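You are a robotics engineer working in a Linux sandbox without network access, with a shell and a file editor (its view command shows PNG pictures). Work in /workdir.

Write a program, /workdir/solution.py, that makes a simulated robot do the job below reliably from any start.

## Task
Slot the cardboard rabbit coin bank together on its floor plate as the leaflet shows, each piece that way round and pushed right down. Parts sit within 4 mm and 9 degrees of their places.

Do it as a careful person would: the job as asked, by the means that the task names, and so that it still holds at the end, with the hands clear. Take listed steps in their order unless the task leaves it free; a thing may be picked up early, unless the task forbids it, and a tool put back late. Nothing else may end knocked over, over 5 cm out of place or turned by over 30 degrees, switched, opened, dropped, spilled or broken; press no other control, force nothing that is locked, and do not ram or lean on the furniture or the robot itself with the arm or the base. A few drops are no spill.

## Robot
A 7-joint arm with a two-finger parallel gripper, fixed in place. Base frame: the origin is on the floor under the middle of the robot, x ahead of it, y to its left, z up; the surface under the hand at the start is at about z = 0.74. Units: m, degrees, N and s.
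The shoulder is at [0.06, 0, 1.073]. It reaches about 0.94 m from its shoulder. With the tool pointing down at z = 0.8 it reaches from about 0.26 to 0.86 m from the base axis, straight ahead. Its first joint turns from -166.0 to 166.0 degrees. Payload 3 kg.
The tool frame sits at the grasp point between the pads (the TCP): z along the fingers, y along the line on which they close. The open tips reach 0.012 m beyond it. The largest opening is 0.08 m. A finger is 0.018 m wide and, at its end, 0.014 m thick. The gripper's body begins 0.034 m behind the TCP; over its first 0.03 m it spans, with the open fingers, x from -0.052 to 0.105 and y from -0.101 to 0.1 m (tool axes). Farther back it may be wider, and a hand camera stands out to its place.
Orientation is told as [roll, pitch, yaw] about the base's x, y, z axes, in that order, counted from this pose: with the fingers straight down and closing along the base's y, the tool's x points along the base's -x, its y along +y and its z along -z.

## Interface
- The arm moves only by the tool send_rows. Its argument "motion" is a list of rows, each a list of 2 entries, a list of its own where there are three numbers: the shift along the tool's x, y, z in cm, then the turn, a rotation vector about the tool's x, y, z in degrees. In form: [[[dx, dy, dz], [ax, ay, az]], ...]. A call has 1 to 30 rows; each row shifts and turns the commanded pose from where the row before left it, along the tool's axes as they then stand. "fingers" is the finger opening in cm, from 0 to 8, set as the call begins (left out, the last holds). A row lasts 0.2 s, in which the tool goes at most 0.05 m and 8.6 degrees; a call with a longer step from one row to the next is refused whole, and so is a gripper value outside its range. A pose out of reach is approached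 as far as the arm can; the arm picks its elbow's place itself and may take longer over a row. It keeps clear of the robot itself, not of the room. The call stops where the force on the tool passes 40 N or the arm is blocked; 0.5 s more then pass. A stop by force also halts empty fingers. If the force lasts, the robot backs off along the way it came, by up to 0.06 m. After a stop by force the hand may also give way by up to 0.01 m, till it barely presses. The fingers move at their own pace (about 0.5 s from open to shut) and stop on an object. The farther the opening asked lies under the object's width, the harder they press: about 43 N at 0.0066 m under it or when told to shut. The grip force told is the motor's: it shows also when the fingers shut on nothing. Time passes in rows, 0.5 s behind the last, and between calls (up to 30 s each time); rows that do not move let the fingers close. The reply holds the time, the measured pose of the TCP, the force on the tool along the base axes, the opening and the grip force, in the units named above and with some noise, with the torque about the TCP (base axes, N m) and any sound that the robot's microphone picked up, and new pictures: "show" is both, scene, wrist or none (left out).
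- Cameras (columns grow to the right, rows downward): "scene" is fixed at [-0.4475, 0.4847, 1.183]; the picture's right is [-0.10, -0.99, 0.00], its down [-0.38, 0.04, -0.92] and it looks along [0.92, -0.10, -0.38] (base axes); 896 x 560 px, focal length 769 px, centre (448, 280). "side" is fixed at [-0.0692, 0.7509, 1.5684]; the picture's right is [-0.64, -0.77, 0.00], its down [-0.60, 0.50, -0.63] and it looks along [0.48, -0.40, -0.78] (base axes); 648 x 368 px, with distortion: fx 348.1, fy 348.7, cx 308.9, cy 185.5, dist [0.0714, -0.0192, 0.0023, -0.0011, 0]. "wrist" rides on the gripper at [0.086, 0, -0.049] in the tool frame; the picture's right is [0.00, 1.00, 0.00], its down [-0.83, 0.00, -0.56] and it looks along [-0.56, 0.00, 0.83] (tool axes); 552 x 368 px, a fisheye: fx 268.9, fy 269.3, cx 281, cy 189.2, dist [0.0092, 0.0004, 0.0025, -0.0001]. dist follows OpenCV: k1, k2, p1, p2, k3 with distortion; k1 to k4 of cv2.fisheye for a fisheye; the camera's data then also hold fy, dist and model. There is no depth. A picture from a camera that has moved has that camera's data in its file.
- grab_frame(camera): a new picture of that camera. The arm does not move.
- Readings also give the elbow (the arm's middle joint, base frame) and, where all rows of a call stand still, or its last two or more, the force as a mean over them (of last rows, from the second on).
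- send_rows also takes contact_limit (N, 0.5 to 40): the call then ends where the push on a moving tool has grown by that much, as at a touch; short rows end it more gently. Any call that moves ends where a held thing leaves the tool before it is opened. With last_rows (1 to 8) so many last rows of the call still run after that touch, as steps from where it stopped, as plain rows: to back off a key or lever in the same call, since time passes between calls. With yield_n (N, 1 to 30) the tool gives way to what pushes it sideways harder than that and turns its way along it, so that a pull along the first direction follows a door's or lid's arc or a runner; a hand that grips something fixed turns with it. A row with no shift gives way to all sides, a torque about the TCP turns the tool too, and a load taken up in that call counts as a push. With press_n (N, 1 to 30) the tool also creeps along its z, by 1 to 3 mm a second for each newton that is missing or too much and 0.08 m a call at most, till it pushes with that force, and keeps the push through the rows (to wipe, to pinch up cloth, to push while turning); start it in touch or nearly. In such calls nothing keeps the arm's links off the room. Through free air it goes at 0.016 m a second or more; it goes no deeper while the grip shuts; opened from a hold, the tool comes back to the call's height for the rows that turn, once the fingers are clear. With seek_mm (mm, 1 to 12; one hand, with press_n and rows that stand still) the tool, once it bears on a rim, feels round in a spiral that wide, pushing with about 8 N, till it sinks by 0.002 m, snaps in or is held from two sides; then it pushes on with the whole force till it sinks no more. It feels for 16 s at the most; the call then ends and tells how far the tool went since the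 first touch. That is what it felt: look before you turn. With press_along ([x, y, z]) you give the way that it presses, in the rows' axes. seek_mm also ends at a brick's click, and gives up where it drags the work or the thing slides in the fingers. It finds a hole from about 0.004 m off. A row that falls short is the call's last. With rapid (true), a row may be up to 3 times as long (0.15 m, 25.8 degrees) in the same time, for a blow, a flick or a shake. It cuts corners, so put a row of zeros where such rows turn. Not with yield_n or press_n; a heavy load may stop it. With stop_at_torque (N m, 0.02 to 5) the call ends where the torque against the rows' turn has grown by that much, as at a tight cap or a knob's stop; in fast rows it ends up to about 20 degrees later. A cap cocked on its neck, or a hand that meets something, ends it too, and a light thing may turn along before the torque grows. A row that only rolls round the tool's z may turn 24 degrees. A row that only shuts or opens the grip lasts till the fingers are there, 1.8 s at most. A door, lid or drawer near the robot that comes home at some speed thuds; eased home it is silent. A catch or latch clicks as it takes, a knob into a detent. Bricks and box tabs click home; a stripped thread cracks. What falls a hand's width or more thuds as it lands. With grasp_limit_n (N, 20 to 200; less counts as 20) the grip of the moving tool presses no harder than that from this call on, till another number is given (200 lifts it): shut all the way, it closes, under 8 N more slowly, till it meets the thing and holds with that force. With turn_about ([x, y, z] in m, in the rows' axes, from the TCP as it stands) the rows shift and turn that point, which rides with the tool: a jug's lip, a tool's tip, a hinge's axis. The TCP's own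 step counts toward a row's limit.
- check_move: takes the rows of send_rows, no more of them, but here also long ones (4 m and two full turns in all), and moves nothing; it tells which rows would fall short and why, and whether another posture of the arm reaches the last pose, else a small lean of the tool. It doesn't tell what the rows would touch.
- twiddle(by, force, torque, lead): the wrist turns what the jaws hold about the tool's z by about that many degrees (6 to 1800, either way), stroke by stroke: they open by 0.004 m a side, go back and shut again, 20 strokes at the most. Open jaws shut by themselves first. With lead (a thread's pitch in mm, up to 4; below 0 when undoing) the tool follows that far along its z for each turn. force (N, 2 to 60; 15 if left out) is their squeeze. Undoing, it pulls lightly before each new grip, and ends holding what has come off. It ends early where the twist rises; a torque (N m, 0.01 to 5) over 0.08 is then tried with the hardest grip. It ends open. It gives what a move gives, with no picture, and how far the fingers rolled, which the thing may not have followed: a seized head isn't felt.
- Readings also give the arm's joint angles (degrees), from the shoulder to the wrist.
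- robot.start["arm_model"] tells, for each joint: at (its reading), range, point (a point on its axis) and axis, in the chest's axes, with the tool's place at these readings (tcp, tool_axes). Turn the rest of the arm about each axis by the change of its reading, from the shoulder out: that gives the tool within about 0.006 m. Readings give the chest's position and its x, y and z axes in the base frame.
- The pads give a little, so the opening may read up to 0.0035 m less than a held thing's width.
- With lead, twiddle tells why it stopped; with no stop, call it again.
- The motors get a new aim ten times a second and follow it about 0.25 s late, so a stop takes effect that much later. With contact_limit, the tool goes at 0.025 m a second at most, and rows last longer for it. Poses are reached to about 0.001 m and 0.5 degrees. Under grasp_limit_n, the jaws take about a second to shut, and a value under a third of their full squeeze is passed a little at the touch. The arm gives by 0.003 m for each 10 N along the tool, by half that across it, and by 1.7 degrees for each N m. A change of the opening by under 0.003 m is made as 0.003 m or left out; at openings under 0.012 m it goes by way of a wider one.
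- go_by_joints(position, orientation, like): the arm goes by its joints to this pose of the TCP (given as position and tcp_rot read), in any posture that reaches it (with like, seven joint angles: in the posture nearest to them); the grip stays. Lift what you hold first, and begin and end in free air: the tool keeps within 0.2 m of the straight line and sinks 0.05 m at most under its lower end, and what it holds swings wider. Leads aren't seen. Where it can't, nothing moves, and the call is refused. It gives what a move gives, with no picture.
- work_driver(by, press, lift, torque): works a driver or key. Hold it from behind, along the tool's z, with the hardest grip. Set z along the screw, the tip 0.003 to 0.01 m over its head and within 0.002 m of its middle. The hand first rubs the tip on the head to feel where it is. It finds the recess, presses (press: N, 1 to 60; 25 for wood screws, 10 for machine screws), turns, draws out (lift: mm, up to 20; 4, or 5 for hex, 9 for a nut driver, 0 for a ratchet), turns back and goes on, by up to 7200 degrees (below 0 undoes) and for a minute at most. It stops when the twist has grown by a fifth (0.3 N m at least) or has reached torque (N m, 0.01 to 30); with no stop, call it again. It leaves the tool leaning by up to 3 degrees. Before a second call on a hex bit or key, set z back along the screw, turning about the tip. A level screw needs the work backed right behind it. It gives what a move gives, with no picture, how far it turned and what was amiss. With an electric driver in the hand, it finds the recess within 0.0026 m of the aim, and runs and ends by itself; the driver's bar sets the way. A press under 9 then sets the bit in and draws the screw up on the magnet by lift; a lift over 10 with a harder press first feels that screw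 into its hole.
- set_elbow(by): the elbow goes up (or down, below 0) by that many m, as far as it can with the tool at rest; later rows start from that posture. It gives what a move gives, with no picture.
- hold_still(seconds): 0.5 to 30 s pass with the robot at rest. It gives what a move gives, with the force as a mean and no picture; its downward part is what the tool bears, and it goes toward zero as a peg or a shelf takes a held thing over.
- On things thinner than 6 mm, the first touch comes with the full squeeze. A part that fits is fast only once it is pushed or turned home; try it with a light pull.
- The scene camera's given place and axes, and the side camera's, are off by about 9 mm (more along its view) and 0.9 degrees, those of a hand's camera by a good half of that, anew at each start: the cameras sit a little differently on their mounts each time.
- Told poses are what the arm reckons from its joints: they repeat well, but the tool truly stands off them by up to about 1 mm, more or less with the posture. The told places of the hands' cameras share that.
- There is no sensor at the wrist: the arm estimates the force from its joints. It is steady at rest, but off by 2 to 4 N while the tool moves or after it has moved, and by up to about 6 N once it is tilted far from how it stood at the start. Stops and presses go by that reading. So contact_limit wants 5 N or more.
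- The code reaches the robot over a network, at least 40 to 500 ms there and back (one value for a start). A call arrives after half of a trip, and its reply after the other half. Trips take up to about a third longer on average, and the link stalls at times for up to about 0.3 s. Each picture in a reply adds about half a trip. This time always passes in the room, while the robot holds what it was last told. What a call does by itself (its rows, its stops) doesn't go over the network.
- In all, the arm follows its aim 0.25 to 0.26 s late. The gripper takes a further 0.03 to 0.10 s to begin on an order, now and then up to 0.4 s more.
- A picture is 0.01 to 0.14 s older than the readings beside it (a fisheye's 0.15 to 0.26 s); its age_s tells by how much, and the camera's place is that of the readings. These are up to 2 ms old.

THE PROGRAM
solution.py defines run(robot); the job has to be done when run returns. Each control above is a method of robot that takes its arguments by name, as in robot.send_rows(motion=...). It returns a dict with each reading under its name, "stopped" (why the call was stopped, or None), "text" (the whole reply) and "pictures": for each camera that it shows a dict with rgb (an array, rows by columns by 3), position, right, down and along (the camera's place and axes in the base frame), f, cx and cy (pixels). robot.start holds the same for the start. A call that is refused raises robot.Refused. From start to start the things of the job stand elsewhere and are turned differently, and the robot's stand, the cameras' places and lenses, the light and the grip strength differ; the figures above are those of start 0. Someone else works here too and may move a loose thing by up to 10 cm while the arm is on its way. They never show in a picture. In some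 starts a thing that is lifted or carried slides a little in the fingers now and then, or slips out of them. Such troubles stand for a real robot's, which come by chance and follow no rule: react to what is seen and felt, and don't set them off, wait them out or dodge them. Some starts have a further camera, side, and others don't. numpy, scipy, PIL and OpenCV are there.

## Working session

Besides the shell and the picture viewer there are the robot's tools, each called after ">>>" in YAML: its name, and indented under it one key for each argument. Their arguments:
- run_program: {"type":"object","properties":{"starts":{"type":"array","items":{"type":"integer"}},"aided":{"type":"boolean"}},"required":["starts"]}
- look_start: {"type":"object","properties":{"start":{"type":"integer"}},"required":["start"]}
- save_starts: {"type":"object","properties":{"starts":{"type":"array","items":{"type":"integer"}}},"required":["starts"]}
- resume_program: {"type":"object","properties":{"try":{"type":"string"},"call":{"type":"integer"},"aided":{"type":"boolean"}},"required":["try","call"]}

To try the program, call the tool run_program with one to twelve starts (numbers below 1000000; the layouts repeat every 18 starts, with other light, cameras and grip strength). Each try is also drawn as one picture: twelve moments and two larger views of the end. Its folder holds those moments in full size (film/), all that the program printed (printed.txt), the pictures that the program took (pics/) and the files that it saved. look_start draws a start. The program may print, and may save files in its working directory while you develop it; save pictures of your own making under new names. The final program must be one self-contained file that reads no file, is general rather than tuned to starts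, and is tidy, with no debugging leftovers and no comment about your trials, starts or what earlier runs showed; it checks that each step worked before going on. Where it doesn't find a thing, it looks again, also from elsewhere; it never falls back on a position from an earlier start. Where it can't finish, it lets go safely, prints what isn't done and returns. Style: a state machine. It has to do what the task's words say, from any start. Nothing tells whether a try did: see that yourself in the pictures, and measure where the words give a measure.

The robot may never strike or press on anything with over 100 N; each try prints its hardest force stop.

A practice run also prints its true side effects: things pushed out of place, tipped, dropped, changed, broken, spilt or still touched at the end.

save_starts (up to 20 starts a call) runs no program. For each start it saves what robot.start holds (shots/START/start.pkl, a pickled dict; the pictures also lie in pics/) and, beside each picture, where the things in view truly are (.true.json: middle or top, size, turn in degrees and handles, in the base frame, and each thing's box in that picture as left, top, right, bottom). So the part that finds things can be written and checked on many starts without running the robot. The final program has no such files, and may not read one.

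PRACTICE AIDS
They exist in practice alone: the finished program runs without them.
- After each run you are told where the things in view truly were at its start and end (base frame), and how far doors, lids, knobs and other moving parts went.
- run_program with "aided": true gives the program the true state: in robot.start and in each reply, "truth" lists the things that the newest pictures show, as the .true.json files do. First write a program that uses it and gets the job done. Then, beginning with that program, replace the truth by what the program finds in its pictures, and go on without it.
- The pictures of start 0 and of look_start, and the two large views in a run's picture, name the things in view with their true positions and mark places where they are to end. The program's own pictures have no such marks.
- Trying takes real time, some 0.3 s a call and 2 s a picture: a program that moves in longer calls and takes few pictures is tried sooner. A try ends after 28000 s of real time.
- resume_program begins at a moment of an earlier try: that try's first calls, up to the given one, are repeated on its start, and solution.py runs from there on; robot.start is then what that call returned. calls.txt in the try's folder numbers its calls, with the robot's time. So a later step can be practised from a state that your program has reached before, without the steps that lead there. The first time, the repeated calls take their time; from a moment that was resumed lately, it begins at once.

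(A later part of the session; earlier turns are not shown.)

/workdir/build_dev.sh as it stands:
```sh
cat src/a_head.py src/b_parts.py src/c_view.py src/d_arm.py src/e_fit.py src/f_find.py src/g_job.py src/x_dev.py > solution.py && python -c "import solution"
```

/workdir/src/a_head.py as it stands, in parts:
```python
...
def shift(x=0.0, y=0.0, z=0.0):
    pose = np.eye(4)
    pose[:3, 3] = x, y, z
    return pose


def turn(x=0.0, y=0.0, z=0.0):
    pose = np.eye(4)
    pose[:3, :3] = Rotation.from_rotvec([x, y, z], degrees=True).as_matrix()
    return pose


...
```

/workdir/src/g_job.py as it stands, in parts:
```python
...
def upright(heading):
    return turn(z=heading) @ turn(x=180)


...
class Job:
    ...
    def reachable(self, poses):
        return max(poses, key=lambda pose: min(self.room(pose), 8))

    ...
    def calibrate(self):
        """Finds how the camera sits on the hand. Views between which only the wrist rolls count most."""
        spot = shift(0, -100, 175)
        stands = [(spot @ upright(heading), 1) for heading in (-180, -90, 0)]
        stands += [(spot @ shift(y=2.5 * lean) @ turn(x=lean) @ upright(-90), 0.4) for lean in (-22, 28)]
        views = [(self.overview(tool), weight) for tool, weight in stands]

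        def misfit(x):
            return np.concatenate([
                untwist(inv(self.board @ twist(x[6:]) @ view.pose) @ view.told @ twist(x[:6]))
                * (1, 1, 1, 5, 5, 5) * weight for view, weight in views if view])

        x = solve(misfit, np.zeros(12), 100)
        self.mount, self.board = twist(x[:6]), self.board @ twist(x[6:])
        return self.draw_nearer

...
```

```bash
cd /workdir && cat src/e_fit.py src/f_find.py src/x_dev.py
```

```text
# ---------------------------------------------------------------- outlines in pictures

def hidden(points, eye, bodies):
    """Which points are hidden from the eye by bodies, given as (kind, pose)."""
    out = np.zeros(len(points), bool)
    for kind, pose in bodies:
        origin, rays = apply(inv(pose), eye), (points - eye) @ pose[:3, :3]
        for face in (-CARD / 2, CARD / 2):
            part = (face - origin[1]) / np.where(abs(rays[:, 1]) < 1e-6, 1e-6, rays[:, 1])
            out |= (part > 0) & (part < 1) & kind.covers(origin + rays * part[:, None])
    return out


def silhouette(view, kind, pose, others, floor):
    """The points of a piece's outline that a view shows against what lies behind:
    in the piece's frame, as pixels, and the pixels' tangents and outward normals."""
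    eye = apply(inv(pose), view.pose[:3, 3])
    wall_shown = ((eye - kind.rim) * kind.outward).sum(1) > 0
    rows = []
    for side in (-1, 1):
        edge = wall_shown != (side * eye[1] > CARD / 2)
        points = kind.rim[edge] + (0, side * CARD / 2, 0)
        rows.append(np.stack([points, points + kind.along[edge], points + 0.7 * (kind.outward[edge] + (0, side, 0))]))
    points, ahead, beside = np.concatenate(rows, 1)
    placed = apply(pose, points)
    pixels = view.project(placed)
    tangent = view.project(apply(pose, ahead)) - pixels
    normal = unit(tangent[:, ::-1] * (-1, 1))
    normal *= np.sign(((view.project(apply(pose, beside)) - pixels) * normal).sum(1))[:, None]
    keep = view.shows(pixels) & ~view.behind_fingers(pixels) & (placed[:, 2] > floor)
    keep &= norm(tangent, axis=1) * norm(placed - view.pose[:3, 3], axis=1) > 0.3 * view.focal[0]
    keep &= ~hidden(apply(pose, beside), view.pose[:3, 3], [(kind, pose), *others])
    return points[keep], pixels[keep], tangent[keep], normal[keep]


def find_edges(view, pixels, tangent, normal, reach):
    """How far along each normal the clearest edge lies, and how clear it is."""
    offsets = np.arange(-reach - 1.5, reach + 1.51, 0.5)
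    across = pixels[:, None] + normal[:, None] * offsets[:, None]
    colours = np.mean([sample(view.rgb, across + k * tangent[:, None]) for k in (-1, 0, 1)], 0)
    inner, outer = colours[:, :-4], colours[:, 4:]
    contrast = norm(outer - inner, axis=2) / (norm(colours, axis=2).mean(1, keepdims=True) + 10)
    cooling = warmth(inner) - warmth(outer)
    return peak(np.sqrt(contrast * np.maximum(cooling, 0) + 0.05 * contrast ** 2), offsets[2:-2])


def fit_outline(views, kind, guess, spread, others=(), floor=-np.inf, reaches=(4, 3, 2, 1.5)):
    """The pose near the guess at which a piece's outline lies on edges in the
    views, and the share of the outline that then does."""
    six = np.zeros(6)
    for reach in reaches:
        found, tried = [], 0
        for view in views:
            points, pixels, tangent, normal = silhouette(view, kind, guess @ twist(six), others, floor)
            if len(points):
                offset, clear = find_edges(view, pixels, tangent, normal, reach)
                seen = clear > CLEAR_EDGE
                found.append((view, points[seen], (pixels + normal * offset[:, None])[seen], normal[seen]))
                tried += len(points)
        if tried < 12:
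            return guess, 0.0

        def misfit(six):
            pose = guess @ twist(six)
            return np.concatenate([((view.project(apply(pose, points)) - pixels) * normal).sum(1)
                                   for view, points, pixels, normal in found])

        six = solve(misfit, six, spread, reach / 3, rounds=3)
    return guess @ twist(six), (abs(misfit(six)) < 0.8).sum() / tried


CLEAR_EDGE = 0.04


def solid(views, points):
    """How surely something stands at each point: two views show it, and none sees the board or table through it."""
    sure, count = np.ones(points.shape[:-1], np.float32), 0
    for view in views:
        pixels = view.project(points)
        shown = view.shows(pixels) & ~view.behind_fingers(pixels)
        shown &= norm(points - view.pose[:3, 3], axis=-1) < 480
        warm = np.clip((sample(warmth(view.rgb), pixels) - view.board_warmth) / 0.25, 0, 1)
        sure = np.minimum(sure, np.where(shown, warm, 1))
        count = count + shown
    return sure * (count >= 2)


def stencil(inside):
    """Weights that give 1 on a solid shape with nothing round it."""
    ring = (cv2.dilate(np.uint8(inside), np.ones((7, 7))) > 0) & ~inside
    return inside / inside.sum() - ring / ring.sum()


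def standing_places(views, kinds):
    """Likely poses of pieces that stand upright along the board: (score, kind, pose)."""
    xs, ys, zs = np.arange(-420, 420, 2.0), np.arange(*BOARD_Y, 2.0), np.arange(12, 120, 2.0)
    space = np.stack([solid(views, np.stack(np.broadcast_arrays(xs, y, zs[:, None]), -1)) for y in ys])
    space -= 0.25 * (np.roll(space, 5, 0) + np.roll(space, -5, 0))
    waves = np.fft.rfft(space)
    window = np.stack(np.broadcast_arrays(np.fft.ifftshift(xs), 0, zs[:, None]), -1)
    for kind in kinds:
        for yaw, pitch in product((0,) if kind.mirrored else (0, 180), (-15, 0, 15)):
            pose = turn(z=yaw) @ turn(y=pitch)
            pose = shift(z=HOLDER_FLOOR - apply(pose, kind.rim)[:, 2].min()) @ pose
            weights = np.fft.rfft(stencil(kind.covers(apply(inv(pose), window)))).conj()
            score = np.fft.irfft(np.einsum("yzk,zk->yk", waves, weights))
            for row, column in summits(score):
                yield score[row, column], kind, shift(xs[column], ys[row]) @ pose


def summits(score, least=0.3):
    score = np.float32(score)
    return np.argwhere((score == cv2.dilate(score, np.ones((11, 11)))) & (score > least))


HOLDER_FLOOR = 2.0

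import pickle,sys
np.set_printoptions(precision=1,suppress=True,linewidth=200)
SRC=[(-180,80,16),(-325,80,16),(185,80,16),(325,80,16),(165,-80,10),(-160,-80,16),(-160,-160,10),(-260,-160,10),(160,-160,10),(250,-160,10),(-290,-80,10),(-175,0,20),(-300,0,16),(290,-80,10),(185,0,16),(270,0,16)]
def rest(k,i):
    u,v,h=SRC[i]
    if k is BACK: return shift(u,v,12)@turn(x=-90)
    if k is EAR: return shift(u-10.7,v,25)@turn(y=14.7)
    o=k.corners; return shift(u-(o[:,0].min()+o[:,0].max())/2,v,2-o[:,1].min())
class Spy:
    def __init__(s,robot,job): s.robot=robot; s.job=job; s.start=robot.start; s.Refused=robot.Refused
    def go_by_joints(s,**o): s.job.say('   joints'); return s.robot.go_by_joints(**o)
    def send_rows(s,motion,**o):
        j=s.job
        if j.state in('carry',) and o.get('show')=='wrist' and SCENE: o['show']='both'
        R=s.robot.send_rows(motion=motion,**o)
        j.say('   call',len(motion),{k:v for k,v in o.items() if v!='none'},'t',R['time_s'],'F',R['wrist_force'],'w',R['gripper_width'],R['grasp_force'],'j',R['joint angles'],'STOP '+R['stopped'] if R['stopped'] else '',
              [l for l in R['text'].split('\n') if l.split(':')[0] not in ('time_s','position','tcp_rot','wrist_force','wrist_torque','gripper_width','grasp_force','joint angles','elbow',"joints allow a turn about the tool's z of",'chest position','chest axes','truth') and not l.startswith('stopped')] or '')
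        return R
SCENE=False
class Dev(Job):
    def __init__(s,robot):
        s.log=[]; s.lines=[]; s.state='start'; s.count={}
        super().__init__(Spy(robot,s))
    def say(s,*a): s.lines.append(' '.join(str(x) for x in a)[:700])
    def enter(s,state): s.state=state.__name__; s.say('==',s.state,s.piece.name if s.piece else '')
    def note(s,tag,a,b,q): s.say('  ',tag,untwist(inv(a)@b),round(float(q),2))
    def picture(s,*a,**o):
        v=super().picture(*a,**o); R=s.arm.reading
        i=s.pieces.index(s.piece)-1 if s.piece else -1; key='%d %s'%(i,s.state); n=s.count[key]=s.count.get(key,-1)+1
        s.log.append(dict(tag=key+str(n),pic=R['pictures']['wrist'],scene=R['pictures'].get('scene'),tool=s.arm.pose,aim=s.arm.aim,opening=s.arm.opening,view=v,pred=v.pose,E=s.mount,joints=R['joint angles'],truth=R.get('truth'),hold=s.hold,grip=s.grip,time=R['time_s'],poses=[p.pose for p in s.pieces],seated=[p.seated for p in s.pieces]))
        s.say('   pic',key+str(n),'off aim',untwist(inv(s.arm.aim)@s.arm.pose))
        return v
    def find_pieces(s,views):
        for i,p in enumerate(s.pieces[1:]):
            if not p.seated: p.pose=rest(p.kind,i)
        for i,p in enumerate(s.pieces[1:]):
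            if p.seated: continue
            ly=p.kind is BACK
            P,q=fit_outline(views,p.kind,p.pose,LYING if ly else STANDING,s.bodies(p),0 if ly else 14); s.note('survey '+p.name,p.pose,P,q); p.pose=P
def run(robot):
    x=Dev(robot)
    try: x.run()
    finally:
        for l in x.log: l['pose']=l.pop('view').pose
        pickle.dump(x.log,open('log.pkl','wb')); open('log.txt','w').write('\n'.join(x.lines))
        print('E',untwist(x.mount),'drawn',round(x.drawn,1),'probes',sum(l.startswith('   lower') for l in x.lines)-sum(l.startswith(('== insert','== put_back')) for l in x.lines))
```

```bash
cd /workdir && cat fake.py dev.py && sh build_dev.sh && time python fake.py 0 4 6 2 16 2>&1 | tail -40
```

```text
"""A kinematic stand-in for the robot: catches plain coding errors and reach problems."""
import pickle,numpy as np,sys
import solution as S
from scipy.spatial.transform import Rotation
class Fake:
    class Refused(Exception): pass
    def __init__(s,n):
        s.start=pickle.load(open(f'/workdir/shots/{n}/start.pkl','rb')); s.arm=S.Arm(s); s.pose=s.arm.pose; s.w=.08; s.t=0; s.cam=S.inv(s.pose)@S.View(s.start['pictures']['wrist']).told; s.worst={}
    def reply(s):
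        c=s.pose@s.cam; p=dict(s.start['pictures']['wrist'],position=c[:3,3]/1000,right=c[:3,0],down=c[:3,1],along=c[:3,2])
        q,room=s.arm.posture(s.pose); job=s.job; key=(job.piece.name if job.piece else '',job.state)
        if room<8: s.worst[key]=(round(room),q.round().astype(int).tolist())
        return dict(s.start,position=(s.pose[:3,3]/1000).tolist(),tcp_rot=Rotation.from_matrix((s.pose@S.FINGERS_DOWN)[:3,:3]).as_euler('xyz',degrees=True).tolist(),gripper_width=s.w,time_s=s.t,pictures={'wrist':p},text='',stopped=None,**{'joint angles':q.tolist()})
    def send_rows(s,motion,fingers=None,**o):
        assert 1<=len(motion)<=30
        for d,a in motion:
            assert np.linalg.norm(d)<=5 and np.linalg.norm(a)<=8.6,(d,a); s.pose=s.pose@S.twist(np.r_[10*np.array(d),a]); s.t+=.2
            if s.job.state in('draw_nearer','push_back') and s.pose[2,3]<747+16 and abs(d[0])>.3 and abs(d[0])<.41: s.job.true=S.shift(*s.pose[:3,:3]@(8.6*np.array(d)))@s.job.true
        if fingers is not None: assert 0<=fingers<=8; s.w=fingers/100 if fingers else (s.job.piece.kind.span-.5)/1000
        s.t+=.8; return s.reply()
    def go_by_joints(s,**o): return s.reply()
real=S.find_board
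for n in map(int,sys.argv[1:]):
    r=Fake(n); j=r.job=S.Dev(r); j.true=None
    def find(v):
        if j.true is None: ok=real(v); j.true=v.told@S.inv(v.pose); S.fit_grid=find; return ok
        v.pose=S.inv(j.true)@v.told; return True
    grid=S.fit_grid; S.find_board=find; S.fit_outline=lambda v,k,g,*a,**kw:(g,1.0)
    j.run(); S.fit_grid=grid
    print(n,'t',round(r.t),'pics',len(j.log),'drawn',round(j.drawn),r.worst)
import pickle,glob,os
for f in sorted(glob.glob('/workdir/src/[a-r]_*.py')): exec(compile(open(f).read(),f,'exec'))
np.set_printoptions(precision=2,suppress=True,linewidth=200)
def load(run): return {l['tag']:l for l in pickle.load(open(f'/workdir/runs/{run}/log.pkl','rb'))}
def mkview(l,opening=None):
    v=View(l['pic'],l['tool'],l.get('opening',opening)); v.pose=l['pose']; v.raw=l['pic']['rgb']; return v
def draw(v,bodies,others=(),floor=-1e9,z=4,half=70,label='',centre=None):
    c=v.project(apply(bodies[0][1],bodies[0][0].rim.mean(0))) if centre is None else np.array(centre)
    M=np.array([[z,0,z*(half-c[0])],[0,z,z*(half-c[1])]]); im=cv2.warpAffine(v.raw,M,(2*half*z,)*2,flags=cv2.INTER_CUBIC)
    im=(255*(im/255.)**0.7).astype(np.uint8)
    for kind,pose in bodies:
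        p,px,t,n=silhouette(v,kind,pose,[o for o in others if o[1] is not pose],floor)
        if not len(p): continue
        off,cl=find_edges(v,px,t,n,1.5)
        for q,o,k in zip(px,off,cl): cv2.circle(im,tuple(np.int32((q-c+half)*z*16)),20,(0,255,0) if k>CLEAR_EDGE and abs(o)<0.8 else (255,0,0),-1,cv2.LINE_AA,4)
    cv2.putText(im,label,(5,18),0,0.55,(255,255,0),1); return im
def sheet(ims,name,cols=4):
    ims=list(ims)
    while len(ims)%cols: ims.append(ims[0]*0)
    cv2.imwrite('/workdir/v/'+name,np.vstack([np.hstack(ims[i:i+cols]) for i in range(0,len(ims),cols)])[:,:,::-1])
SRC=[(-180,80,16),(-325,80,16),(185,80,16),(325,80,16),(165,-80,10),(-160,-80,16),(-160,-160,10),(-260,-160,10),(160,-160,10),(250,-160,10),(-290,-80,10),(-175,0,20),(-300,0,16),(290,-80,10),(185,0,16),(270,0,16)]
KIT=leaflet()[1:]
def rest(i):
    k=KIT[i].kind; u,v,h=SRC[i]
    if k is BACK: return shift(u,v,12)@turn(x=-90)
    if k is EAR: return shift(u-11.7,v,25)@turn(y=14.7)
    o=k.corners; return shift(u-(o[:,0].min()+o[:,0].max())/2,v,2-o[:,1].min())
0 t 569 pics 94 drawn 0 {('', 'calibrate'): (-90, [48, 5, -5, 149, -35, -3, 35])}
4 t 578 pics 98 drawn 0 {}
6 t 559 pics 94 drawn 0 {}
2 t 559 pics 94 drawn 0 {}
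16 t 552 pics 94 drawn 0 {}
real	0m34.077s
user	0m32.956s
sys	0m1.333s
```

View /workdir/start0/pics/000_scene.png

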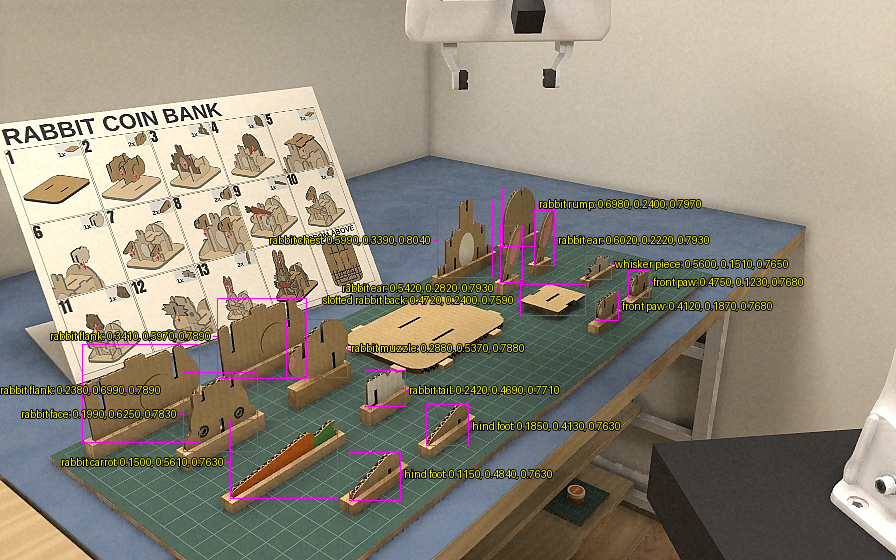

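```bash
cd /workdir && python - <<'E'
import re
p='src/g_job.py'; s=open(p).read()
s=s.replace("""        stands += [(spot @ shift(y=2.5 * lean) @ turn(x=lean) @ upright(-90), 0.4) for lean in (-22, 28)]
""","""        for leans in ((-22, -17, -12), (28, 22, 16)):
            tools = [spot @ shift(y=2.5 * lean) @ turn(x=lean) @ upright(-90) for lean in leans]
            stands.append((self.reachable(tools), 0.4))
""")
open(p,'w').write(s)
E
sh build_dev.sh && python fake.py 0 1 3 5 7 8 9 10 11 12 13 14 15 17 2>&1 | tail -40
```

```text
0 t 569 pics 94 drawn 0 {}
1 t 552 pics 94 drawn 0 {}
3 t 569 pics 94 drawn 0 {}
5 t 578 pics 98 drawn 0 {}
7 t 560 pics 94 drawn 0 {}
8 t 570 pics 94 drawn 0 {}
9 t 552 pics 94 drawn 0 {}
10 t 569 pics 94 drawn 0 {}
11 t 595 pics 98 drawn 0 {}
12 t 559 pics 94 drawn 0 {}
13 t 552 pics 94 drawn 0 {}
14 t 560 pics 94 drawn 0 {}
15 t 565 pics 96 drawn 0 {('near flank', 'grasp'): (2, [58, 72, 5, 44, 40, 59, -95]), ('rump', 'grasp'): (-90, [22, 89, 0, 3, 0, 88, -113])}
17 t 565 pics 96 drawn 0 {('near flank', 'grasp'): (6, [57, 71, 5, 48, 41, 58, -98]), ('rump', 'grasp'): (-90, [21, 48, 0, 79, 0, 52, -114])}
```

>>> run_program:
  starts: [4,15,0,9]
  aided: true

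```text
start 4: the program crashed; ended at 851 s after 339 calls; force stops 0; side effects: none; picture: runs/009_start4/film.png
truly, at the start (base frame, m): rabbit flank middle [0.447, 0.703, 0.789], turned -45.0 degrees; rabbit flank middle [0.344, 0.805, 0.789], turned -45.0 degrees; rabbit chest middle [0.705, 0.445, 0.804], turned -45.0 degrees; rabbit rump middle [0.804, 0.346, 0.797], turned -45.0 degrees; hind foot middle [0.291, 0.519, 0.763], turned -45.0 degrees; hind foot middle [0.221, 0.59, 0.763], turned -45.0 degrees; rabbit tail middle [0.348, 0.575, 0.771], turned -45.0 degrees; front paw middle [0.518, 0.293, 0.768], turned -45.0 degrees; front paw middle [0.581, 0.229, 0.768], turned -45.0 degrees; rabbit carrot middle [0.256, 0.667, 0.763], turned -45.0 degrees; rabbit muzzle middle [0.394, 0.643, 0.788], turned -45.0 degrees; rabbit face middle [0.305, 0.731, 0.783], turned -45.0 degrees; whisker piece middle [0.666, 0.257, 0.765], turned -45.0 degrees; rabbit ear middle [0.648, 0.388, 0.793], turned -45.0 degrees; rabbit ear middle [0.708, 0.328, 0.793], turned -45.0 degrees; slotted rabbit back middle [0.578, 0.346, 0.759], turned -45.0 degrees
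truly, at the end (base frame, m): rabbit flank middle [0.511, 0.503, 0.788], turned -45.0 degrees; rabbit flank middle [0.472, 0.464, 0.788], turned -45.0 degrees; rabbit chest middle [0.46, 0.514, 0.81], turned -135.0 degrees; rabbit rump middle [0.514, 0.461, 0.803], turned -135.0 degrees; hind foot middle [0.485, 0.562, 0.769], turned -45.0 degrees; hind foot middle [0.413, 0.489, 0.769], turned -46.0 degrees; rabbit tail middle [0.526, 0.45, 0.829], turned -45.0 degrees; front paw middle [0.475, 0.551, 0.802], turned -45.0 degrees; front paw middle [0.423, 0.499, 0.802], turned -45.0 degrees; rabbit carrot middle [0.442, 0.531, 0.812], turned 45.0 degrees; rabbit muzzle middle [0.446, 0.529, 0.849], turned -45.0 degrees; rabbit face middle [0.449, 0.525, 0.87], turned -135.0 degrees; whisker piece middle [0.639, 0.23, 0.774], turned -45.0 degrees; rabbit ear middle [0.618, 0.358, 0.793], turned -45.0 degrees; rabbit ear middle [0.678, 0.298, 0.793], turned -45.0 degrees; slotted rabbit back middle [0.494, 0.495, 0.781], turned 136.0 degrees
insert, whiskers: blocked
inspect, whiskers: not where it was
inspect, whiskers: not where it was
inspect, whiskers: not where it was
inspect, whiskers: not where it was
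E [ 0.2 -1.2 -0.7  0.3 -0.   0. ] drawn 44.2 probes 27
Traceback (most recent call last):
  File "solution.py", line 1050, in run
    try: x.run()
         ~~~~~^^
  File "solution.py", line 682, in run
    state = state()
  File "solution.py", line 852, in choose
    self.arm.unwind()
    ~~~~~~~~~~~~~~~^^
  File "solution.py", line 513, in unwind
    self.reading = self.robot.go_by_joints(position=(self.aim[:3, 3] / 1000).tolist(),
                   ~~~~~~~~~~~~~~~~~~~~~~~^^^^^^^^^^^^^^^^^^^^^^^^^^^^^^^^^^^^^^^^^^^^
  File "solution.py", line 1019, in go_by_joints
    def go_by_joints(s,**o): s.job.say('   joints'); return s.robot.go_by_joints(**o)
                                                            ~~~~~~~~~~~~~~~~~~~~^^^^^
Refused: it found no way there; nothing moved

start 15: the program ran to its end; ended at 686 s after 247 calls; force stops 0; side effects: none; picture: runs/009_start15/film.png
truly, at the start (base frame, m): rabbit flank middle [0.482, 0.667, 0.789], turned -45.0 degrees; rabbit flank middle [0.38, 0.77, 0.789], turned -45.0 degrees; rabbit chest middle [0.74, 0.409, 0.804], turned -45.0 degrees; rabbit rump middle [0.839, 0.31, 0.797], turned -45.0 degrees; hind foot middle [0.327, 0.484, 0.763], turned -45.0 degrees; hind foot middle [0.256, 0.554, 0.763], turned -45.0 degrees; rabbit tail middle [0.383, 0.54, 0.771], turned -45.0 degrees; front paw middle [0.553, 0.257, 0.768], turned -45.0 degrees; front paw middle [0.617, 0.194, 0.768], turned -45.0 degrees; rabbit carrot middle [0.291, 0.632, 0.763], turned -45.0 degrees; rabbit muzzle middle [0.429, 0.608, 0.788], turned -45.0 degrees; rabbit face middle [0.341, 0.696, 0.783], turned -45.0 degrees; whisker piece middle [0.701, 0.222, 0.765], turned -45.0 degrees; rabbit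 ear middle [0.684, 0.353, 0.793], turned -45.0 degrees; rabbit ear middle [0.744, 0.293, 0.793], turned -45.0 degrees; slotted rabbit back middle [0.613, 0.31, 0.759], turned -45.0 degrees
truly, at the end (base frame, m): rabbit flank middle [0.545, 0.466, 0.788], turned -45.0 degrees; rabbit flank middle [0.507, 0.428, 0.788], turned -45.0 degrees; rabbit chest middle [0.494, 0.478, 0.81], turned -136.0 degrees; rabbit rump middle [0.548, 0.425, 0.803], turned -135.0 degrees; hind foot middle [0.52, 0.526, 0.769], turned -46.0 degrees; hind foot middle [0.446, 0.453, 0.769], turned -45.0 degrees; rabbit tail middle [0.56, 0.413, 0.83], turned -45.0 degrees; front paw middle [0.51, 0.515, 0.802], turned -45.0 degrees; front paw middle [0.583, 0.217, 0.766], turned 139.0 degrees; rabbit carrot middle [0.26, 0.6, 0.763], turned -45.0 degrees; rabbit muzzle middle [0.398, 0.576, 0.788], turned -46.0 degrees; rabbit face middle [0.309, 0.664, 0.783], turned -45.0 degrees; whisker piece middle [0.671, 0.191, 0.765], turned -45.0 degrees; rabbit ear middle [0.652, 0.321, 0.793], turned -45.0 degrees; rabbit ear middle [0.713, 0.261, 0.793], turned -45.0 degrees; slotted rabbit back middle [0.521, 0.451, 0.823], turned 135.0 degrees
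insert, back: blocked
insert, back: blocked
carry, near paw: stopped in row 11: the held thing left the tool; the command
inspect, near paw: not where it was
inspect, near paw: not where it was
inspect, near paw: not where it was
inspect, near paw: not where it was
inspect, near paw: not where it was
E [-6.9 -1.6 13.6  0.1  0.5 -0.2] drawn 41.9 probes 13

start 0: the program ran to its end; ended at 586 s after 222 calls; force stops 1, the hardest at 40 N; side effects: none; picture: runs/009_start0/film.png
truly, at the start (base frame, m): rabbit flank middle [0.341, 0.597, 0.789], turned -45.0 degrees; rabbit flank middle [0.238, 0.699, 0.789], turned -45.0 degrees; rabbit chest middle [0.599, 0.339, 0.804], turned -45.0 degrees; rabbit rump middle [0.698, 0.24, 0.797], turned -45.0 degrees; hind foot middle [0.185, 0.413, 0.763], turned -45.0 degrees; hind foot middle [0.115, 0.484, 0.763], turned -45.0 degrees; rabbit tail middle [0.242, 0.469, 0.771], turned -45.0 degrees; front paw middle [0.412, 0.187, 0.768], turned -45.0 degrees; front paw middle [0.475, 0.123, 0.768], turned -45.0 degrees; rabbit carrot middle [0.15, 0.561, 0.763], turned -45.0 degrees; rabbit muzzle middle [0.288, 0.537, 0.788], turned -45.0 degrees; rabbit face middle [0.199, 0.625, 0.783], turned -45.0 degrees; whisker piece middle [0.56, 0.151, 0.765], turned -45.0 degrees; rabbit ear middle [0.542, 0.282, 0.793], turned -45.0 degrees; rabbit ear middle [0.602, 0.222, 0.793], turned -45.0 degrees; slotted rabbit back middle [0.472, 0.24, 0.759], turned -45.0 degrees
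truly, at the end (base frame, m): rabbit flank middle [0.434, 0.428, 0.788], turned -45.0 degrees; rabbit flank middle [0.396, 0.39, 0.788], turned -45.0 degrees; rabbit chest middle [0.384, 0.44, 0.81], turned -135.0 degrees; rabbit rump middle [0.438, 0.386, 0.803], turned -135.0 degrees; hind foot middle [0.409, 0.488, 0.769], turned -45.0 degrees; hind foot middle [0.336, 0.414, 0.769], turned -45.0 degrees; rabbit tail middle [0.449, 0.375, 0.829], turned -45.0 degrees; front paw middle [0.399, 0.477, 0.802], turned -45.0 degrees; front paw middle [0.347, 0.425, 0.802], turned -45.0 degrees; rabbit carrot middle [0.366, 0.457, 0.812], turned 45.0 degrees; rabbit muzzle middle [0.371, 0.455, 0.849], turned -49.0 degrees; rabbit face middle [0.374, 0.451, 0.87], turned -135.0 degrees; whisker piece middle [0.357, 0.471, 0.854], turned -139.0 degrees; rabbit ear middle [0.388, 0.458, 0.916], turned -44.0 degrees; rabbit ear middle [0.365, 0.435, 0.915], turned -45.0 degrees; slotted rabbit back middle [0.411, 0.414, 0.823], turned 135.0 degrees
E [-0.3  0.2  1.5  0.  -0.3 -0.5] drawn 0.0 probes 2

start 9: the program ran to its end; ended at 658 s after 260 calls; force stops 1, the hardest at 40 N; side effects: none; picture: runs/009_start9/film.png
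truly, at the start (base frame, m): rabbit flank middle [0.447, 0.632, 0.789], turned -45.0 degrees; rabbit flank middle [0.344, 0.735, 0.789], turned -45.0 degrees; rabbit chest middle [0.705, 0.374, 0.804], turned -45.0 degrees; rabbit rump middle [0.804, 0.275, 0.797], turned -45.0 degrees; hind foot middle [0.291, 0.448, 0.763], turned -45.0 degrees; hind foot middle [0.221, 0.519, 0.763], turned -45.0 degrees; rabbit tail middle [0.348, 0.505, 0.771], turned -45.0 degrees; front paw middle [0.518, 0.222, 0.768], turned -45.0 degrees; front paw middle [0.581, 0.158, 0.768], turned -45.0 degrees; rabbit carrot middle [0.256, 0.597, 0.763], turned -45.0 degrees; rabbit muzzle middle [0.394, 0.572, 0.788], turned -45.0 degrees; rabbit face middle [0.305, 0.66, 0.783], turned -45.0 degrees; whisker piece middle [0.666, 0.187, 0.765], turned -45.0 degrees; rabbit ear middle [0.648, 0.318, 0.793], turned -45.0 degrees; rabbit ear middle [0.708, 0.258, 0.793], turned -45.0 degrees; slotted rabbit back middle [0.578, 0.275, 0.759], turned -45.0 degrees
truly, at the end (base frame, m): rabbit flank middle [0.541, 0.463, 0.788], turned -45.0 degrees; rabbit flank middle [0.502, 0.425, 0.788], turned -45.0 degrees; rabbit chest middle [0.49, 0.475, 0.81], turned -135.0 degrees; rabbit rump middle [0.544, 0.421, 0.803], turned -135.0 degrees; hind foot middle [0.516, 0.523, 0.769], turned -45.0 degrees; hind foot middle [0.443, 0.45, 0.769], turned -46.0 degrees; rabbit tail middle [0.556, 0.41, 0.829], turned -45.0 degrees; front paw middle [0.506, 0.512, 0.802], turned -45.0 degrees; front paw middle [0.453, 0.46, 0.802], turned -45.0 degrees; rabbit carrot middle [0.472, 0.491, 0.812], turned 45.0 degrees; rabbit muzzle middle [0.477, 0.49, 0.849], turned -49.0 degrees; rabbit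 face middle [0.48, 0.486, 0.87], turned -137.0 degrees; whisker piece middle [0.464, 0.506, 0.854], turned -139.0 degrees; rabbit ear middle [0.496, 0.493, 0.915], turned -44.0 degrees; rabbit ear middle [0.473, 0.471, 0.915], turned -45.0 degrees; slotted rabbit back middle [0.517, 0.448, 0.823], turned 135.0 degrees
insert, back: blocked
E [-2.3 -5.6 -8.9 -0.5  0.2  0.2] drawn 0.0 probes 11
```

```bash
cd /workdir && for s in 0 9; do echo "#### $s"; grep -E "^==|lower|STOP|verify|press|inspect" runs/009_start$s/log.txt | grep -vE "== (choose|carry|release|grasp|inspect|verify)|pic" | cut -c1-170; done
```

```text
#### 0
== locate 
== calibrate 
== draw_nearer 
== survey 
   inspect [-0.3  0.   0.   0.   0.   0. ] 0.91
== insert far flank
   lower [-0.4 -0.5 -0.2  0.   0.1  0.1] 0.22
   verify far flank [ 0.4  0.   0.2  0.3  0.1 -0.2] 0.95
   inspect [ 0.1 -0.1 -0.   0.1 -0.1 -0. ] 0.9
== insert near flank
   call 7 {'contact_limit': 8} t 84.7 F [-1.8, 2.1, 2.4] w 0.0032 42.9 j [39.2, 20.7, 9.7, 133.9, -7.4, 26.1, -80.2] STOP stopped in row 7: the force on the tool changed 
   lower [ 0.3  0.  -0.  -0.2 -0.1 -0.2] 0.05
   verify near flank [-0.1 -0.1  0.   0.4 -0.2 -0.1] 0.93
   inspect [-0.  -0.1  0.   0.  -0.  -0.1] 0.78
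== insert chest
   lower [-0.2  0.5 -0.2  0.2  0.1  0.3] 0.18
   verify chest [-0.3 -0.2  0.   0.2 -0.1 -0.1] 0.72
   inspect [-0.1 -0.  -0.  -0.  -0.1 -0. ] 0.89
== insert rump
   call 6 {'contact_limit': 8} t 154.6 F [-0.6, 1.2, 3.8] w 0.0035 42.3 j [29.3, 20.5, 15.7, 129.1, -10.5, 31.7, 8.8] STOP stopped in row 6: the force on the tool changed
   lower [-0.2  0.3 -0.2  0.2 -0.1  0.3] 0.23
   verify rump [ 0.1  0.1 -0.1 -0.3  0.1  1.1] 0.87
   inspect [-0.3  0.1  0.9 -0.4 -0.3 -0. ] 0.86
== insert back
   call 7 {'contact_limit': 8} t 188.1 F [0.0, 2.0, 1.1] w 0.0574 19.7 j [12.8, 25.9, 32.8, 128.1, -26.8, 32.2, -69.3] STOP stopped in row 7: the force on the tool change
   lower [-0.1 -0.4 -2.5  0.4 -0.  -0.2] 2.51
   call 4 {'contact_limit': 8} t 190.8 F [-1.1, 1.1, 3.2] w 0.0574 19.9 j [12.6, 26.1, 33.0, 127.7, -26.3, 33.1, -69.7] STOP stopped in row 4: the force on the tool chang
   lower [ 0.1  0.9 -2.3 -0.4 -0.1 -0.2] 2.31
   call 4 {'contact_limit': 8} t 193.6 F [-0.1, 1.5, 3.1] w 0.0574 19.7 j [13.1, 25.9, 32.5, 127.9, -26.9, 32.7, -68.6] STOP stopped in row 4: the force on the tool chang
   lower [ 0.4 -0.4 -1.9  0.   0.3  0.3] 1.92
   verify back [ 0.  -0.2 -0.2 -0.  -0.3  0.1] 0.82
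   inspect [-0.4 -0.  -0.  -0.   0.4 -0. ] 0.6
== insert tail
   lower [ 0.  -0.2  0.4  0.   0.1 -0.1] -0.35
   verify tail [ 0.1 -0.1 -0.1 -0.   0.4 -1.8] 0.81
   inspect [ 0.1 -0.1 -0.   0.  -0.3  0. ] 0.46
   call 1 {'fingers': 0, 'grasp_limit_n': 200} t 242.5 F [-2.1, 0.9, 2.2] w 0.0052 0.1 j [41.2, 31.8, 38.2, 132.4, -55.5, 57.2, -11.4] STOP stopped in row 1: the force on
== insert far foot
   lower [-1.1  0.1 -0.4  0.3  0.1  0.2] -0.17
   verify far foot [-0.1  0.1  0.  -0.2 -0.1  0.4] 0.56
   inspect [-0.1  0.   0.  -0.   0.1 -0. ] 0.62
== insert near foot
   lower [-0.4 -0.2 -0.5 -0.   0.4  0.1] 0.28
   verify near foot [-0.1  0.   0.   0.2  0.2 -0.5] 0.7
   inspect [0.2 0.  0.  0.  0.  0. ] 0.83
== insert far paw
   lower [-0.2 -0.5  0.5  0.1  0.4  0.3] -0.52
   verify far paw [-0.2  0.  -0.   0.2 -0.9  0.8] 0.84
   inspect [ 0.1  0.  -0.   0.   0.3 -0. ] 0.85
== insert near paw
   lower [-0.4 -0.4  0.3  0.1  0.3  0.2] -0.32
   verify far paw [-0.2  0.  -0.   0.2 -0.8  0.4] 0.23
   verify near paw [-0.5 -0.2 -0.1  0.5 -0.8 -0.1] 0.65
   inspect [-0.1 -0.2 -0.1  0.   0.3 -0. ] 0.39
== insert carrot
   lower [ 2.   0.6 -5.3 -0.1  0.1  0.2] 5.61
== press carrot
   call 10 {'contact_limit': 8} t 394.0 F [-1.2, 1.4, 3.6] w 0.0 33.1 j [66.8, 24.5, -7.5, 123.6, -18.7, 37.1, -60.1] STOP stopped in row 10: the force on the tool change
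   press [-1.9 -0.3 -0.3  0.2 -0.2 -0.2] 0.0
   verify far paw [-0.2  0.2  0.   0.6 -0.8 -2.9] 0.3
   verify near paw [-0.6 -0.2 -0.2  1.2 -1.1  3.2] 0.49
   verify carrot [-0.1  0.5 -0.6 -1.5 -0.5  0.4] 0.49
   inspect [0.1 0.1 0.  0.1 0.1 0. ] 0.79
== insert muzzle
   lower [ 0.7 -0.3  0.2 -0.2  0.2  0.3] -0.2
   verify far paw [-0.1 -0.2  0.  -0.  -1.  -1. ] 0.53
   verify near paw [-0.5 -0.2 -0.1  0.9 -0.7 -0.5] 0.53
   verify muzzle [-0.3  0.2 -0.1 -0.3 -0.8 -0.5] 0.75
   inspect [0.3 0.  0.  0.  0.  0. ] 0.85
== insert face
   lower [-0.1 -0.2  0.6 -0.   0.   0.2] -0.57
   verify far paw [-0.   0.2  0.   0.4 -1.1 -0.8] 0.49
   verify near paw [-0.6  0.2 -0.2  0.3 -0.8  3. ] 0.34
   verify muzzle [-0.3  0.2 -0.1  0.1 -0.8 -0.1] 0.49
   verify face [-0.3 -0.4 -0.3  1.2 -0.2 -0. ] 0.64
   inspect [-0.3  0.3  0.1  0.   0.1 -0. ] 0.75
== insert whiskers
   lower [-0.7  0.2  2.2  0.1 -0.3  0.2] -2.23
   verify far paw [-0.1 -0.1  0.  -0.2 -1.  -0.6] 0.42
   verify near paw [-0.5 -0.2 -0.2  1.4 -0.8  2.9] 0.31
   verify muzzle [-0.3  0.2 -0.1 -0.1 -0.8  0.3] 0.67
   verify face [-0.1 -0.4 -0.2  1.9  0.1  0. ] 0.79
   verify whiskers [-0.1 -0.9 -1.2 -0.6 -0.4 -1.3] 0.48
   inspect [-0.1 -0.   0.  -0.   0.2 -0. ] 0.81
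== insert far ear
   lower [ 0.4 -0.2  1.6  0.   0.1  0.5] -1.62
   verify far paw [-0.1 -0.2  0.  -0.  -1.  -1. ] 0.0
   verify near paw [-0.4 -0.4 -0.2  1.2 -0.6 -0.1] 0.42
   verify muzzle [-0.3  0.  -0.2 -0.5 -0.6  2.7] 0.61
   verify face [-0.1 -0.4 -0.2  0.5  0.2 -1.4] 0.4
   verify far ear [-0.4  0.1 -0.2  0.2 -0.6 -0.1] 0.59
   inspect [-0.1 -0.1 -0.  -0.  -0.3 -0. ] 0.88
== insert near ear
   lower [ 0.3  0.2  1.1  0.  -0.1  0. ] -1.13
   verify far paw [-0.1 -0.2  0.  -0.  -1.  -1. ] 0.0
   verify near paw [-0.5 -0.2 -0.2  1.2 -0.5 -0.1] 0.48
   verify muzzle [-0.5  0.2 -0.2  0.3 -1.5 -4.2] 0.65
   verify face [-0.1 -0.5 -0.2  1.   0.1  0.3] 0.6
   verify near ear [-0.9 -0.  -0.3  0.6  0.8 -1.1] 0.54
== push_back 
#### 9
== locate 
== calibrate 
== draw_nearer 
== survey 
   inspect [-0.   0.2  0.  -0.1  0.2  0. ] 0.96
== insert far flank
   lower [ 0.  -0.2  0.4 -0.1 -0.   0.2] -0.44
   verify far flank [-0.   0.2  0.1  0.1 -0.2 -0.2] 0.93
   inspect [ 0.5  0.2  0.  -0.  -0.3  0. ] 0.97
== insert near flank
   lower [ 0.2 -0.6 -0.5 -0.2 -0.1 -0.2] 0.49
   verify near flank [-0.1 -0.  -0.1  0.5 -0.3  0.1] 0.92
   inspect [-0.2  0.1 -0.   0.1 -0.  -0.1] 0.85
== insert chest
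   lower [-0.3 -0.5 -0.4  0.1  0.1 -0.1] 0.38
   verify chest [-0.   0.1  0.1 -0.2 -0.2 -0.3] 0.67
   inspect [-0.   0.2 -0.  -0.1  0.1  0. ] 0.91
== insert rump
   lower [-0.3 -0.3 -0.3  0.  -0.1 -0.3] 0.34
   verify rump [-0.1 -0.1 -0.1  0.5 -0.3 -1. ] 0.78
   inspect [-0.3  0.   0.7 -0.3 -0.4  0.1] 0.92
== insert back
   call 7 {'contact_limit': 8} t 187.6 F [-1.9, 0.1, 0.6] w 0.057 17.0 j [33.8, 34.6, 9.0, 106.4, -8.3, 39.6, -87.1] STOP stopped in row 7: the force on the tool changed 
   lower [ 1.  -0.6 -4.1  0.2  0.2  0.2] 4.11
   call 5 {'contact_limit': 8} t 190.3 F [-1.6, 0.1, 0.9] w 0.057 17.6 j [33.4, 34.8, 9.5, 105.9, -8.1, 40.1, -87.6] STOP stopped in row 5: the force on the tool changed 
   lower [-0.7 -0.4 -4.5 -0.1 -0.2 -0.3] 4.52
   call 5 {'contact_limit': 8} t 192.9 F [-2.4, -0.1, 1.5] w 0.057 17.9 j [33.4, 34.3, 9.5, 106.8, -8.3, 39.4, -87.1] STOP stopped in row 5: the force on the tool changed
   lower [-0.4  0.7 -4.4  0.2 -0.1  0.2] 4.41
   call 5 {'contact_limit': 8} t 195.7 F [-1.8, -0.4, -0.1] w 0.057 17.8 j [33.5, 34.7, 9.3, 106.2, -8.8, 39.6, -86.8] STOP stopped in row 5: the force on the tool change
   lower [ 0.5 -0.9 -4.1  0.2  0.3  0.2] 4.11
   call 5 {'contact_limit': 8} t 198.4 F [-0.3, -0.5, 1.8] w 0.057 17.6 j [33.5, 34.6, 9.6, 106.3, -8.9, 40.2, -86.9] STOP stopped in row 5: the force on the tool changed
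   lower [-0.2  0.8 -4.5 -0.3  0.3 -0.3] 4.51
   call 5 {'contact_limit': 8} t 201.2 F [-1.8, -0.1, 0.8] w 0.057 18.1 j [32.9, 34.8, 10.0, 106.1, -8.4, 39.7, -87.2] STOP stopped in row 5: the force on the tool change
   lower [ 0.5 -0.2 -4.4  0.3 -0.3  0.2] 4.41
   call 5 {'contact_limit': 8} t 203.9 F [0.5, -2.1, 0.2] w 0.057 17.4 j [33.1, 34.4, 9.8, 106.7, -8.9, 39.6, -86.6] STOP stopped in row 5: the force on the tool changed 
   lower [-0.  -0.4 -4.3  0.2  0.2  0.2] 4.31
== recover back
== put_back back
   call 16 {'contact_limit': 8} t 219.8 F [-2.0, -0.6, 2.0] w 0.057 17.8 j [34.9, 35.0, -4.5, 118.3, 6.0, 27.6, 71.0] STOP stopped in row 16: the force on the tool change
   lower [ 0.5 -0.8 -0.7  0.5  0.3 -0.2] 0.66
== survey back
   inspect [-0.2  0.   0.6 -0.4 -0.3  0.1] 0.89
== insert back
   call 7 {'contact_limit': 8} t 263.4 F [-0.9, -1.7, -0.3] w 0.057 18.1 j [7.0, 42.4, 39.0, 104.2, -35.9, 46.9, -70.8] STOP stopped in row 5: the force on the tool chang
   lower [-0.1 -0.4 -6.7 -0.3  0.  -0.3] 6.66
   call 7 {'contact_limit': 8} t 266.1 F [-0.7, -1.4, 0.6] w 0.057 17.4 j [6.9, 42.1, 38.9, 104.7, -35.9, 45.9, -70.2] STOP stopped in row 5: the force on the tool change
   lower [ 0.4 -0.3 -7.6  0.4 -0.1  0.3] 7.56
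   call 7 {'contact_limit': 8} t 268.9 F [-0.2, -2.1, 2.0] w 0.057 17.9 j [7.2, 42.1, 38.8, 104.5, -35.8, 46.8, -70.5] STOP stopped in row 5: the force on the tool change
   lower [-0.4  0.  -6.8 -0.3  0.2 -0.1] 6.76
   call 7 {'contact_limit': 8} t 271.8 F [-1.0, -1.9, 0.5] w 0.057 17.7 j [6.9, 42.0, 38.8, 104.7, -35.8, 46.1, -70.7] STOP stopped in row 6: the force on the tool change
   lower [ 0.4  0.  -6.8  0.1  0.  -0.1] 6.76
   call 7 {'contact_limit': 8} t 274.6 F [-0.2, -0.9, -1.4] w 0.057 18.3 j [7.1, 42.1, 38.8, 104.6, -35.6, 46.3, -70.7] STOP stopped in row 5: the force on the tool chang
   lower [ 0.2  0.2 -7.   0.  -0.1 -0.1] 6.96
   call 7 {'contact_limit': 8} t 278.2 F [-1.8, -1.3, -0.3] w 0.057 17.6 j [7.6, 42.6, 38.1, 104.5, -36.3, 45.2, -70.2] STOP stopped in row 7: the force on the tool chang
   lower [ 0.1 -0.1 -1.1  0.5  0.1  0. ] 1.07
   verify back [ 0.  -0.1 -0.1 -0.1 -0.1 -0.3] 0.71
   inspect [-0.4  0.   0.  -0.  -0.2 -0. ] 0.57
== insert tail
   call 20 {'contact_limit': 8} t 308.5 F [-3.6, -0.4, 0.2] w 0.0035 36.8 j [12.1, 39.7, 23.2, 99.6, 18.3, 52.5, 64.6] STOP stopped in row 20: the force on the tool chang
   lower [-0.  -0.2  0.6  0.5 -0.1  0.6] -0.51
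   verify tail [ 0.  -0.2 -0.2 -0.5  0.7 -1.9] 0.81
   inspect [ 0.1 -0.1 -0.   0.  -0.3  0. ] 0.59
   call 1 {'fingers': 0, 'grasp_limit_n': 200} t 326.1 F [1.6, -1.1, 0.2] w 0.0038 4.6 j [36.5, 36.9, 33.9, 121.2, -58.4, 58.6, -22.0] STOP stopped in row 1: the force on
== insert far foot
   lower [-0.7 -0.9  0.4  0.2 -0.  -0.1] -0.66
   verify far foot [ 0.1 -0.   0.   0.1  0.   0.5] 0.43
   inspect [ 0.1 -0.2 -0.1  0.  -0.5  0. ] 0.57
== insert near foot
   lower [-0.1 -0.8 -0.3 -0.1  0.1 -0.1] 0.17
   verify near foot [ 0.1  0.   0.   0.2 -0.2 -1.1] 0.75
   inspect [ 0.   0.1  0.  -0.   0.3 -0. ] 0.85
== insert far paw
   lower [-0.5 -0.7  0.2  0.1  0.1  0.2] -0.16
   verify far paw [-0.1  0.  -0.1  0.  -1.   0.5] 0.79
   inspect [ 0.1  0.1  0.  -0.   0.  -0. ] 0.9
== insert near paw
   lower [-0.3 -0.7  0.8 -0.   0.3 -0.1] -0.83
   verify far paw [-0.1  0.  -0.1  0.1 -0.9 -0.5] 0.8
   verify near paw [-0.3  0.  -0.   0.4 -0.8 -0.2] 0.59
   inspect [ 0.1 -0.4 -0.1  0.1 -0.2  0. ] 0.39
== insert carrot
   lower [ 1.1  0.4 -4.8  0.1  0.2  0.2] 4.86
== press carrot
   call 10 {'contact_limit': 8} t 476.8 F [-1.5, -0.7, 1.8] w 0.0 28.4 j [25.8, 41.6, 31.5, 100.7, -45.5, 54.2, -53.0] STOP stopped in row 10: the force on the tool chang
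   press [-1.6 -1.2 -0.2 -0.   0.1 -0.2] 0.0
   verify far paw [-0.1  0.2 -0.   0.1 -1.  -1.4] 0.3
   verify near paw [-0.3  0.   0.   0.6 -0.6  3.9] 0.34
   verify carrot [ 0.3  0.5 -0.7 -1.2 -0.6 -0.4] 0.51
   inspect [ 0.2  0.2 -0.   0.  -0.  -0.1] 0.67
== insert muzzle
   lower [ 0.5  0.3  0.2 -0.2 -0.   0.4] -0.19
   verify far paw [-0.1  0.  -0.1  0.  -0.8 -0.3] 0.84
   verify near paw [-0.6  0.1 -0.1  0.6 -0.3  0.9] 0.5
   verify muzzle [ 0.1 -0.  -0.  -0.6 -0.3 -0.2] 0.74
   inspect [ 0.1  0.2  0.  -0.  -0.1  0. ] 0.91
== insert face
   lower [ 0.4 -0.2  0.8 -0.1 -0.1  0.4] -0.79
   verify far paw [-0.2 -0.3 -0.1 -0.1 -1.1 -0.6] 0.52
   verify near paw [-0.6  0.2 -0.1  0.5 -0.4  0.5] 0.46
   verify muzzle [ 0.1 -0.3 -0.  -0.4 -0.3  0.3] 0.44
   verify face [ 0.3 -0.5 -0.1 -1.1  0.2 -0.3] 0.71
   inspect [-0.3  0.1  0.   0.   0.2 -0. ] 0.52
== insert whiskers
   lower [-0.2  0.7  2.6 -0.1 -0.1 -0. ] -2.61
   verify far paw [-0.2 -0.2 -0.1  0.  -1.2 -3.6] 0.29
   verify near paw [-0.6 -0.  -0.1  1.  -0.3  4. ] 0.36
   verify muzzle [ 0.1 -0.1 -0.  -0.5 -0.3 -0.3] 0.68
   verify face [ 0.1 -0.6 -0.2  1.  -0.1 -0.6] 0.71
   verify whiskers [-0.3 -0.2 -0.5 -0.  -0.9  2.9] 0.31
   inspect [ 0.2  0.1  0.  -0.  -0.1 -0. ] 0.85
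== insert far ear
   lower [-0.4 -0.7  1.5  0.3 -0.1  0. ] -1.53
   verify far paw [-0.2 -0.3 -0.1 -0.1 -1.1 -0.6] 0.0
   verify near paw [-0.6 -0.  -0.2  0.4 -0.8  1. ] 0.44
   verify muzzle [-0.5 -0.1 -0.1  0.1 -1.5  0.8] 0.53
   verify face [ 0.1 -0.5 -0.2 -0.3 -0.2  1.2] 0.42
   verify far ear [-0.7  0.1 -0.2 -0.6 -0.1  1.1] 0.68
   inspect [-0.   0.   0.  -0.  -0.3 -0. ] 0.88
== insert near ear
   lower [-0.4 -0.3  1.   0.1 -0.2  0.1] -1.05
   verify far paw [-0.2 -0.3 -0.1 -0.1 -1.1 -0.6] 0.0
   verify near paw [-0.6 -0.1 -0.2  0.9 -0.3  1.1] 0.38
   verify muzzle [-0.7 -0.1 -0.   0.6 -2.  -4.1] 0.64
   verify face [ 0.2 -0.7 -0.2  0.7 -0.1 -1.6] 0.6
   verify near ear [-1.2  0.  -0.1 -0.2  0.1  1.8] 0.49
== push_back 
```

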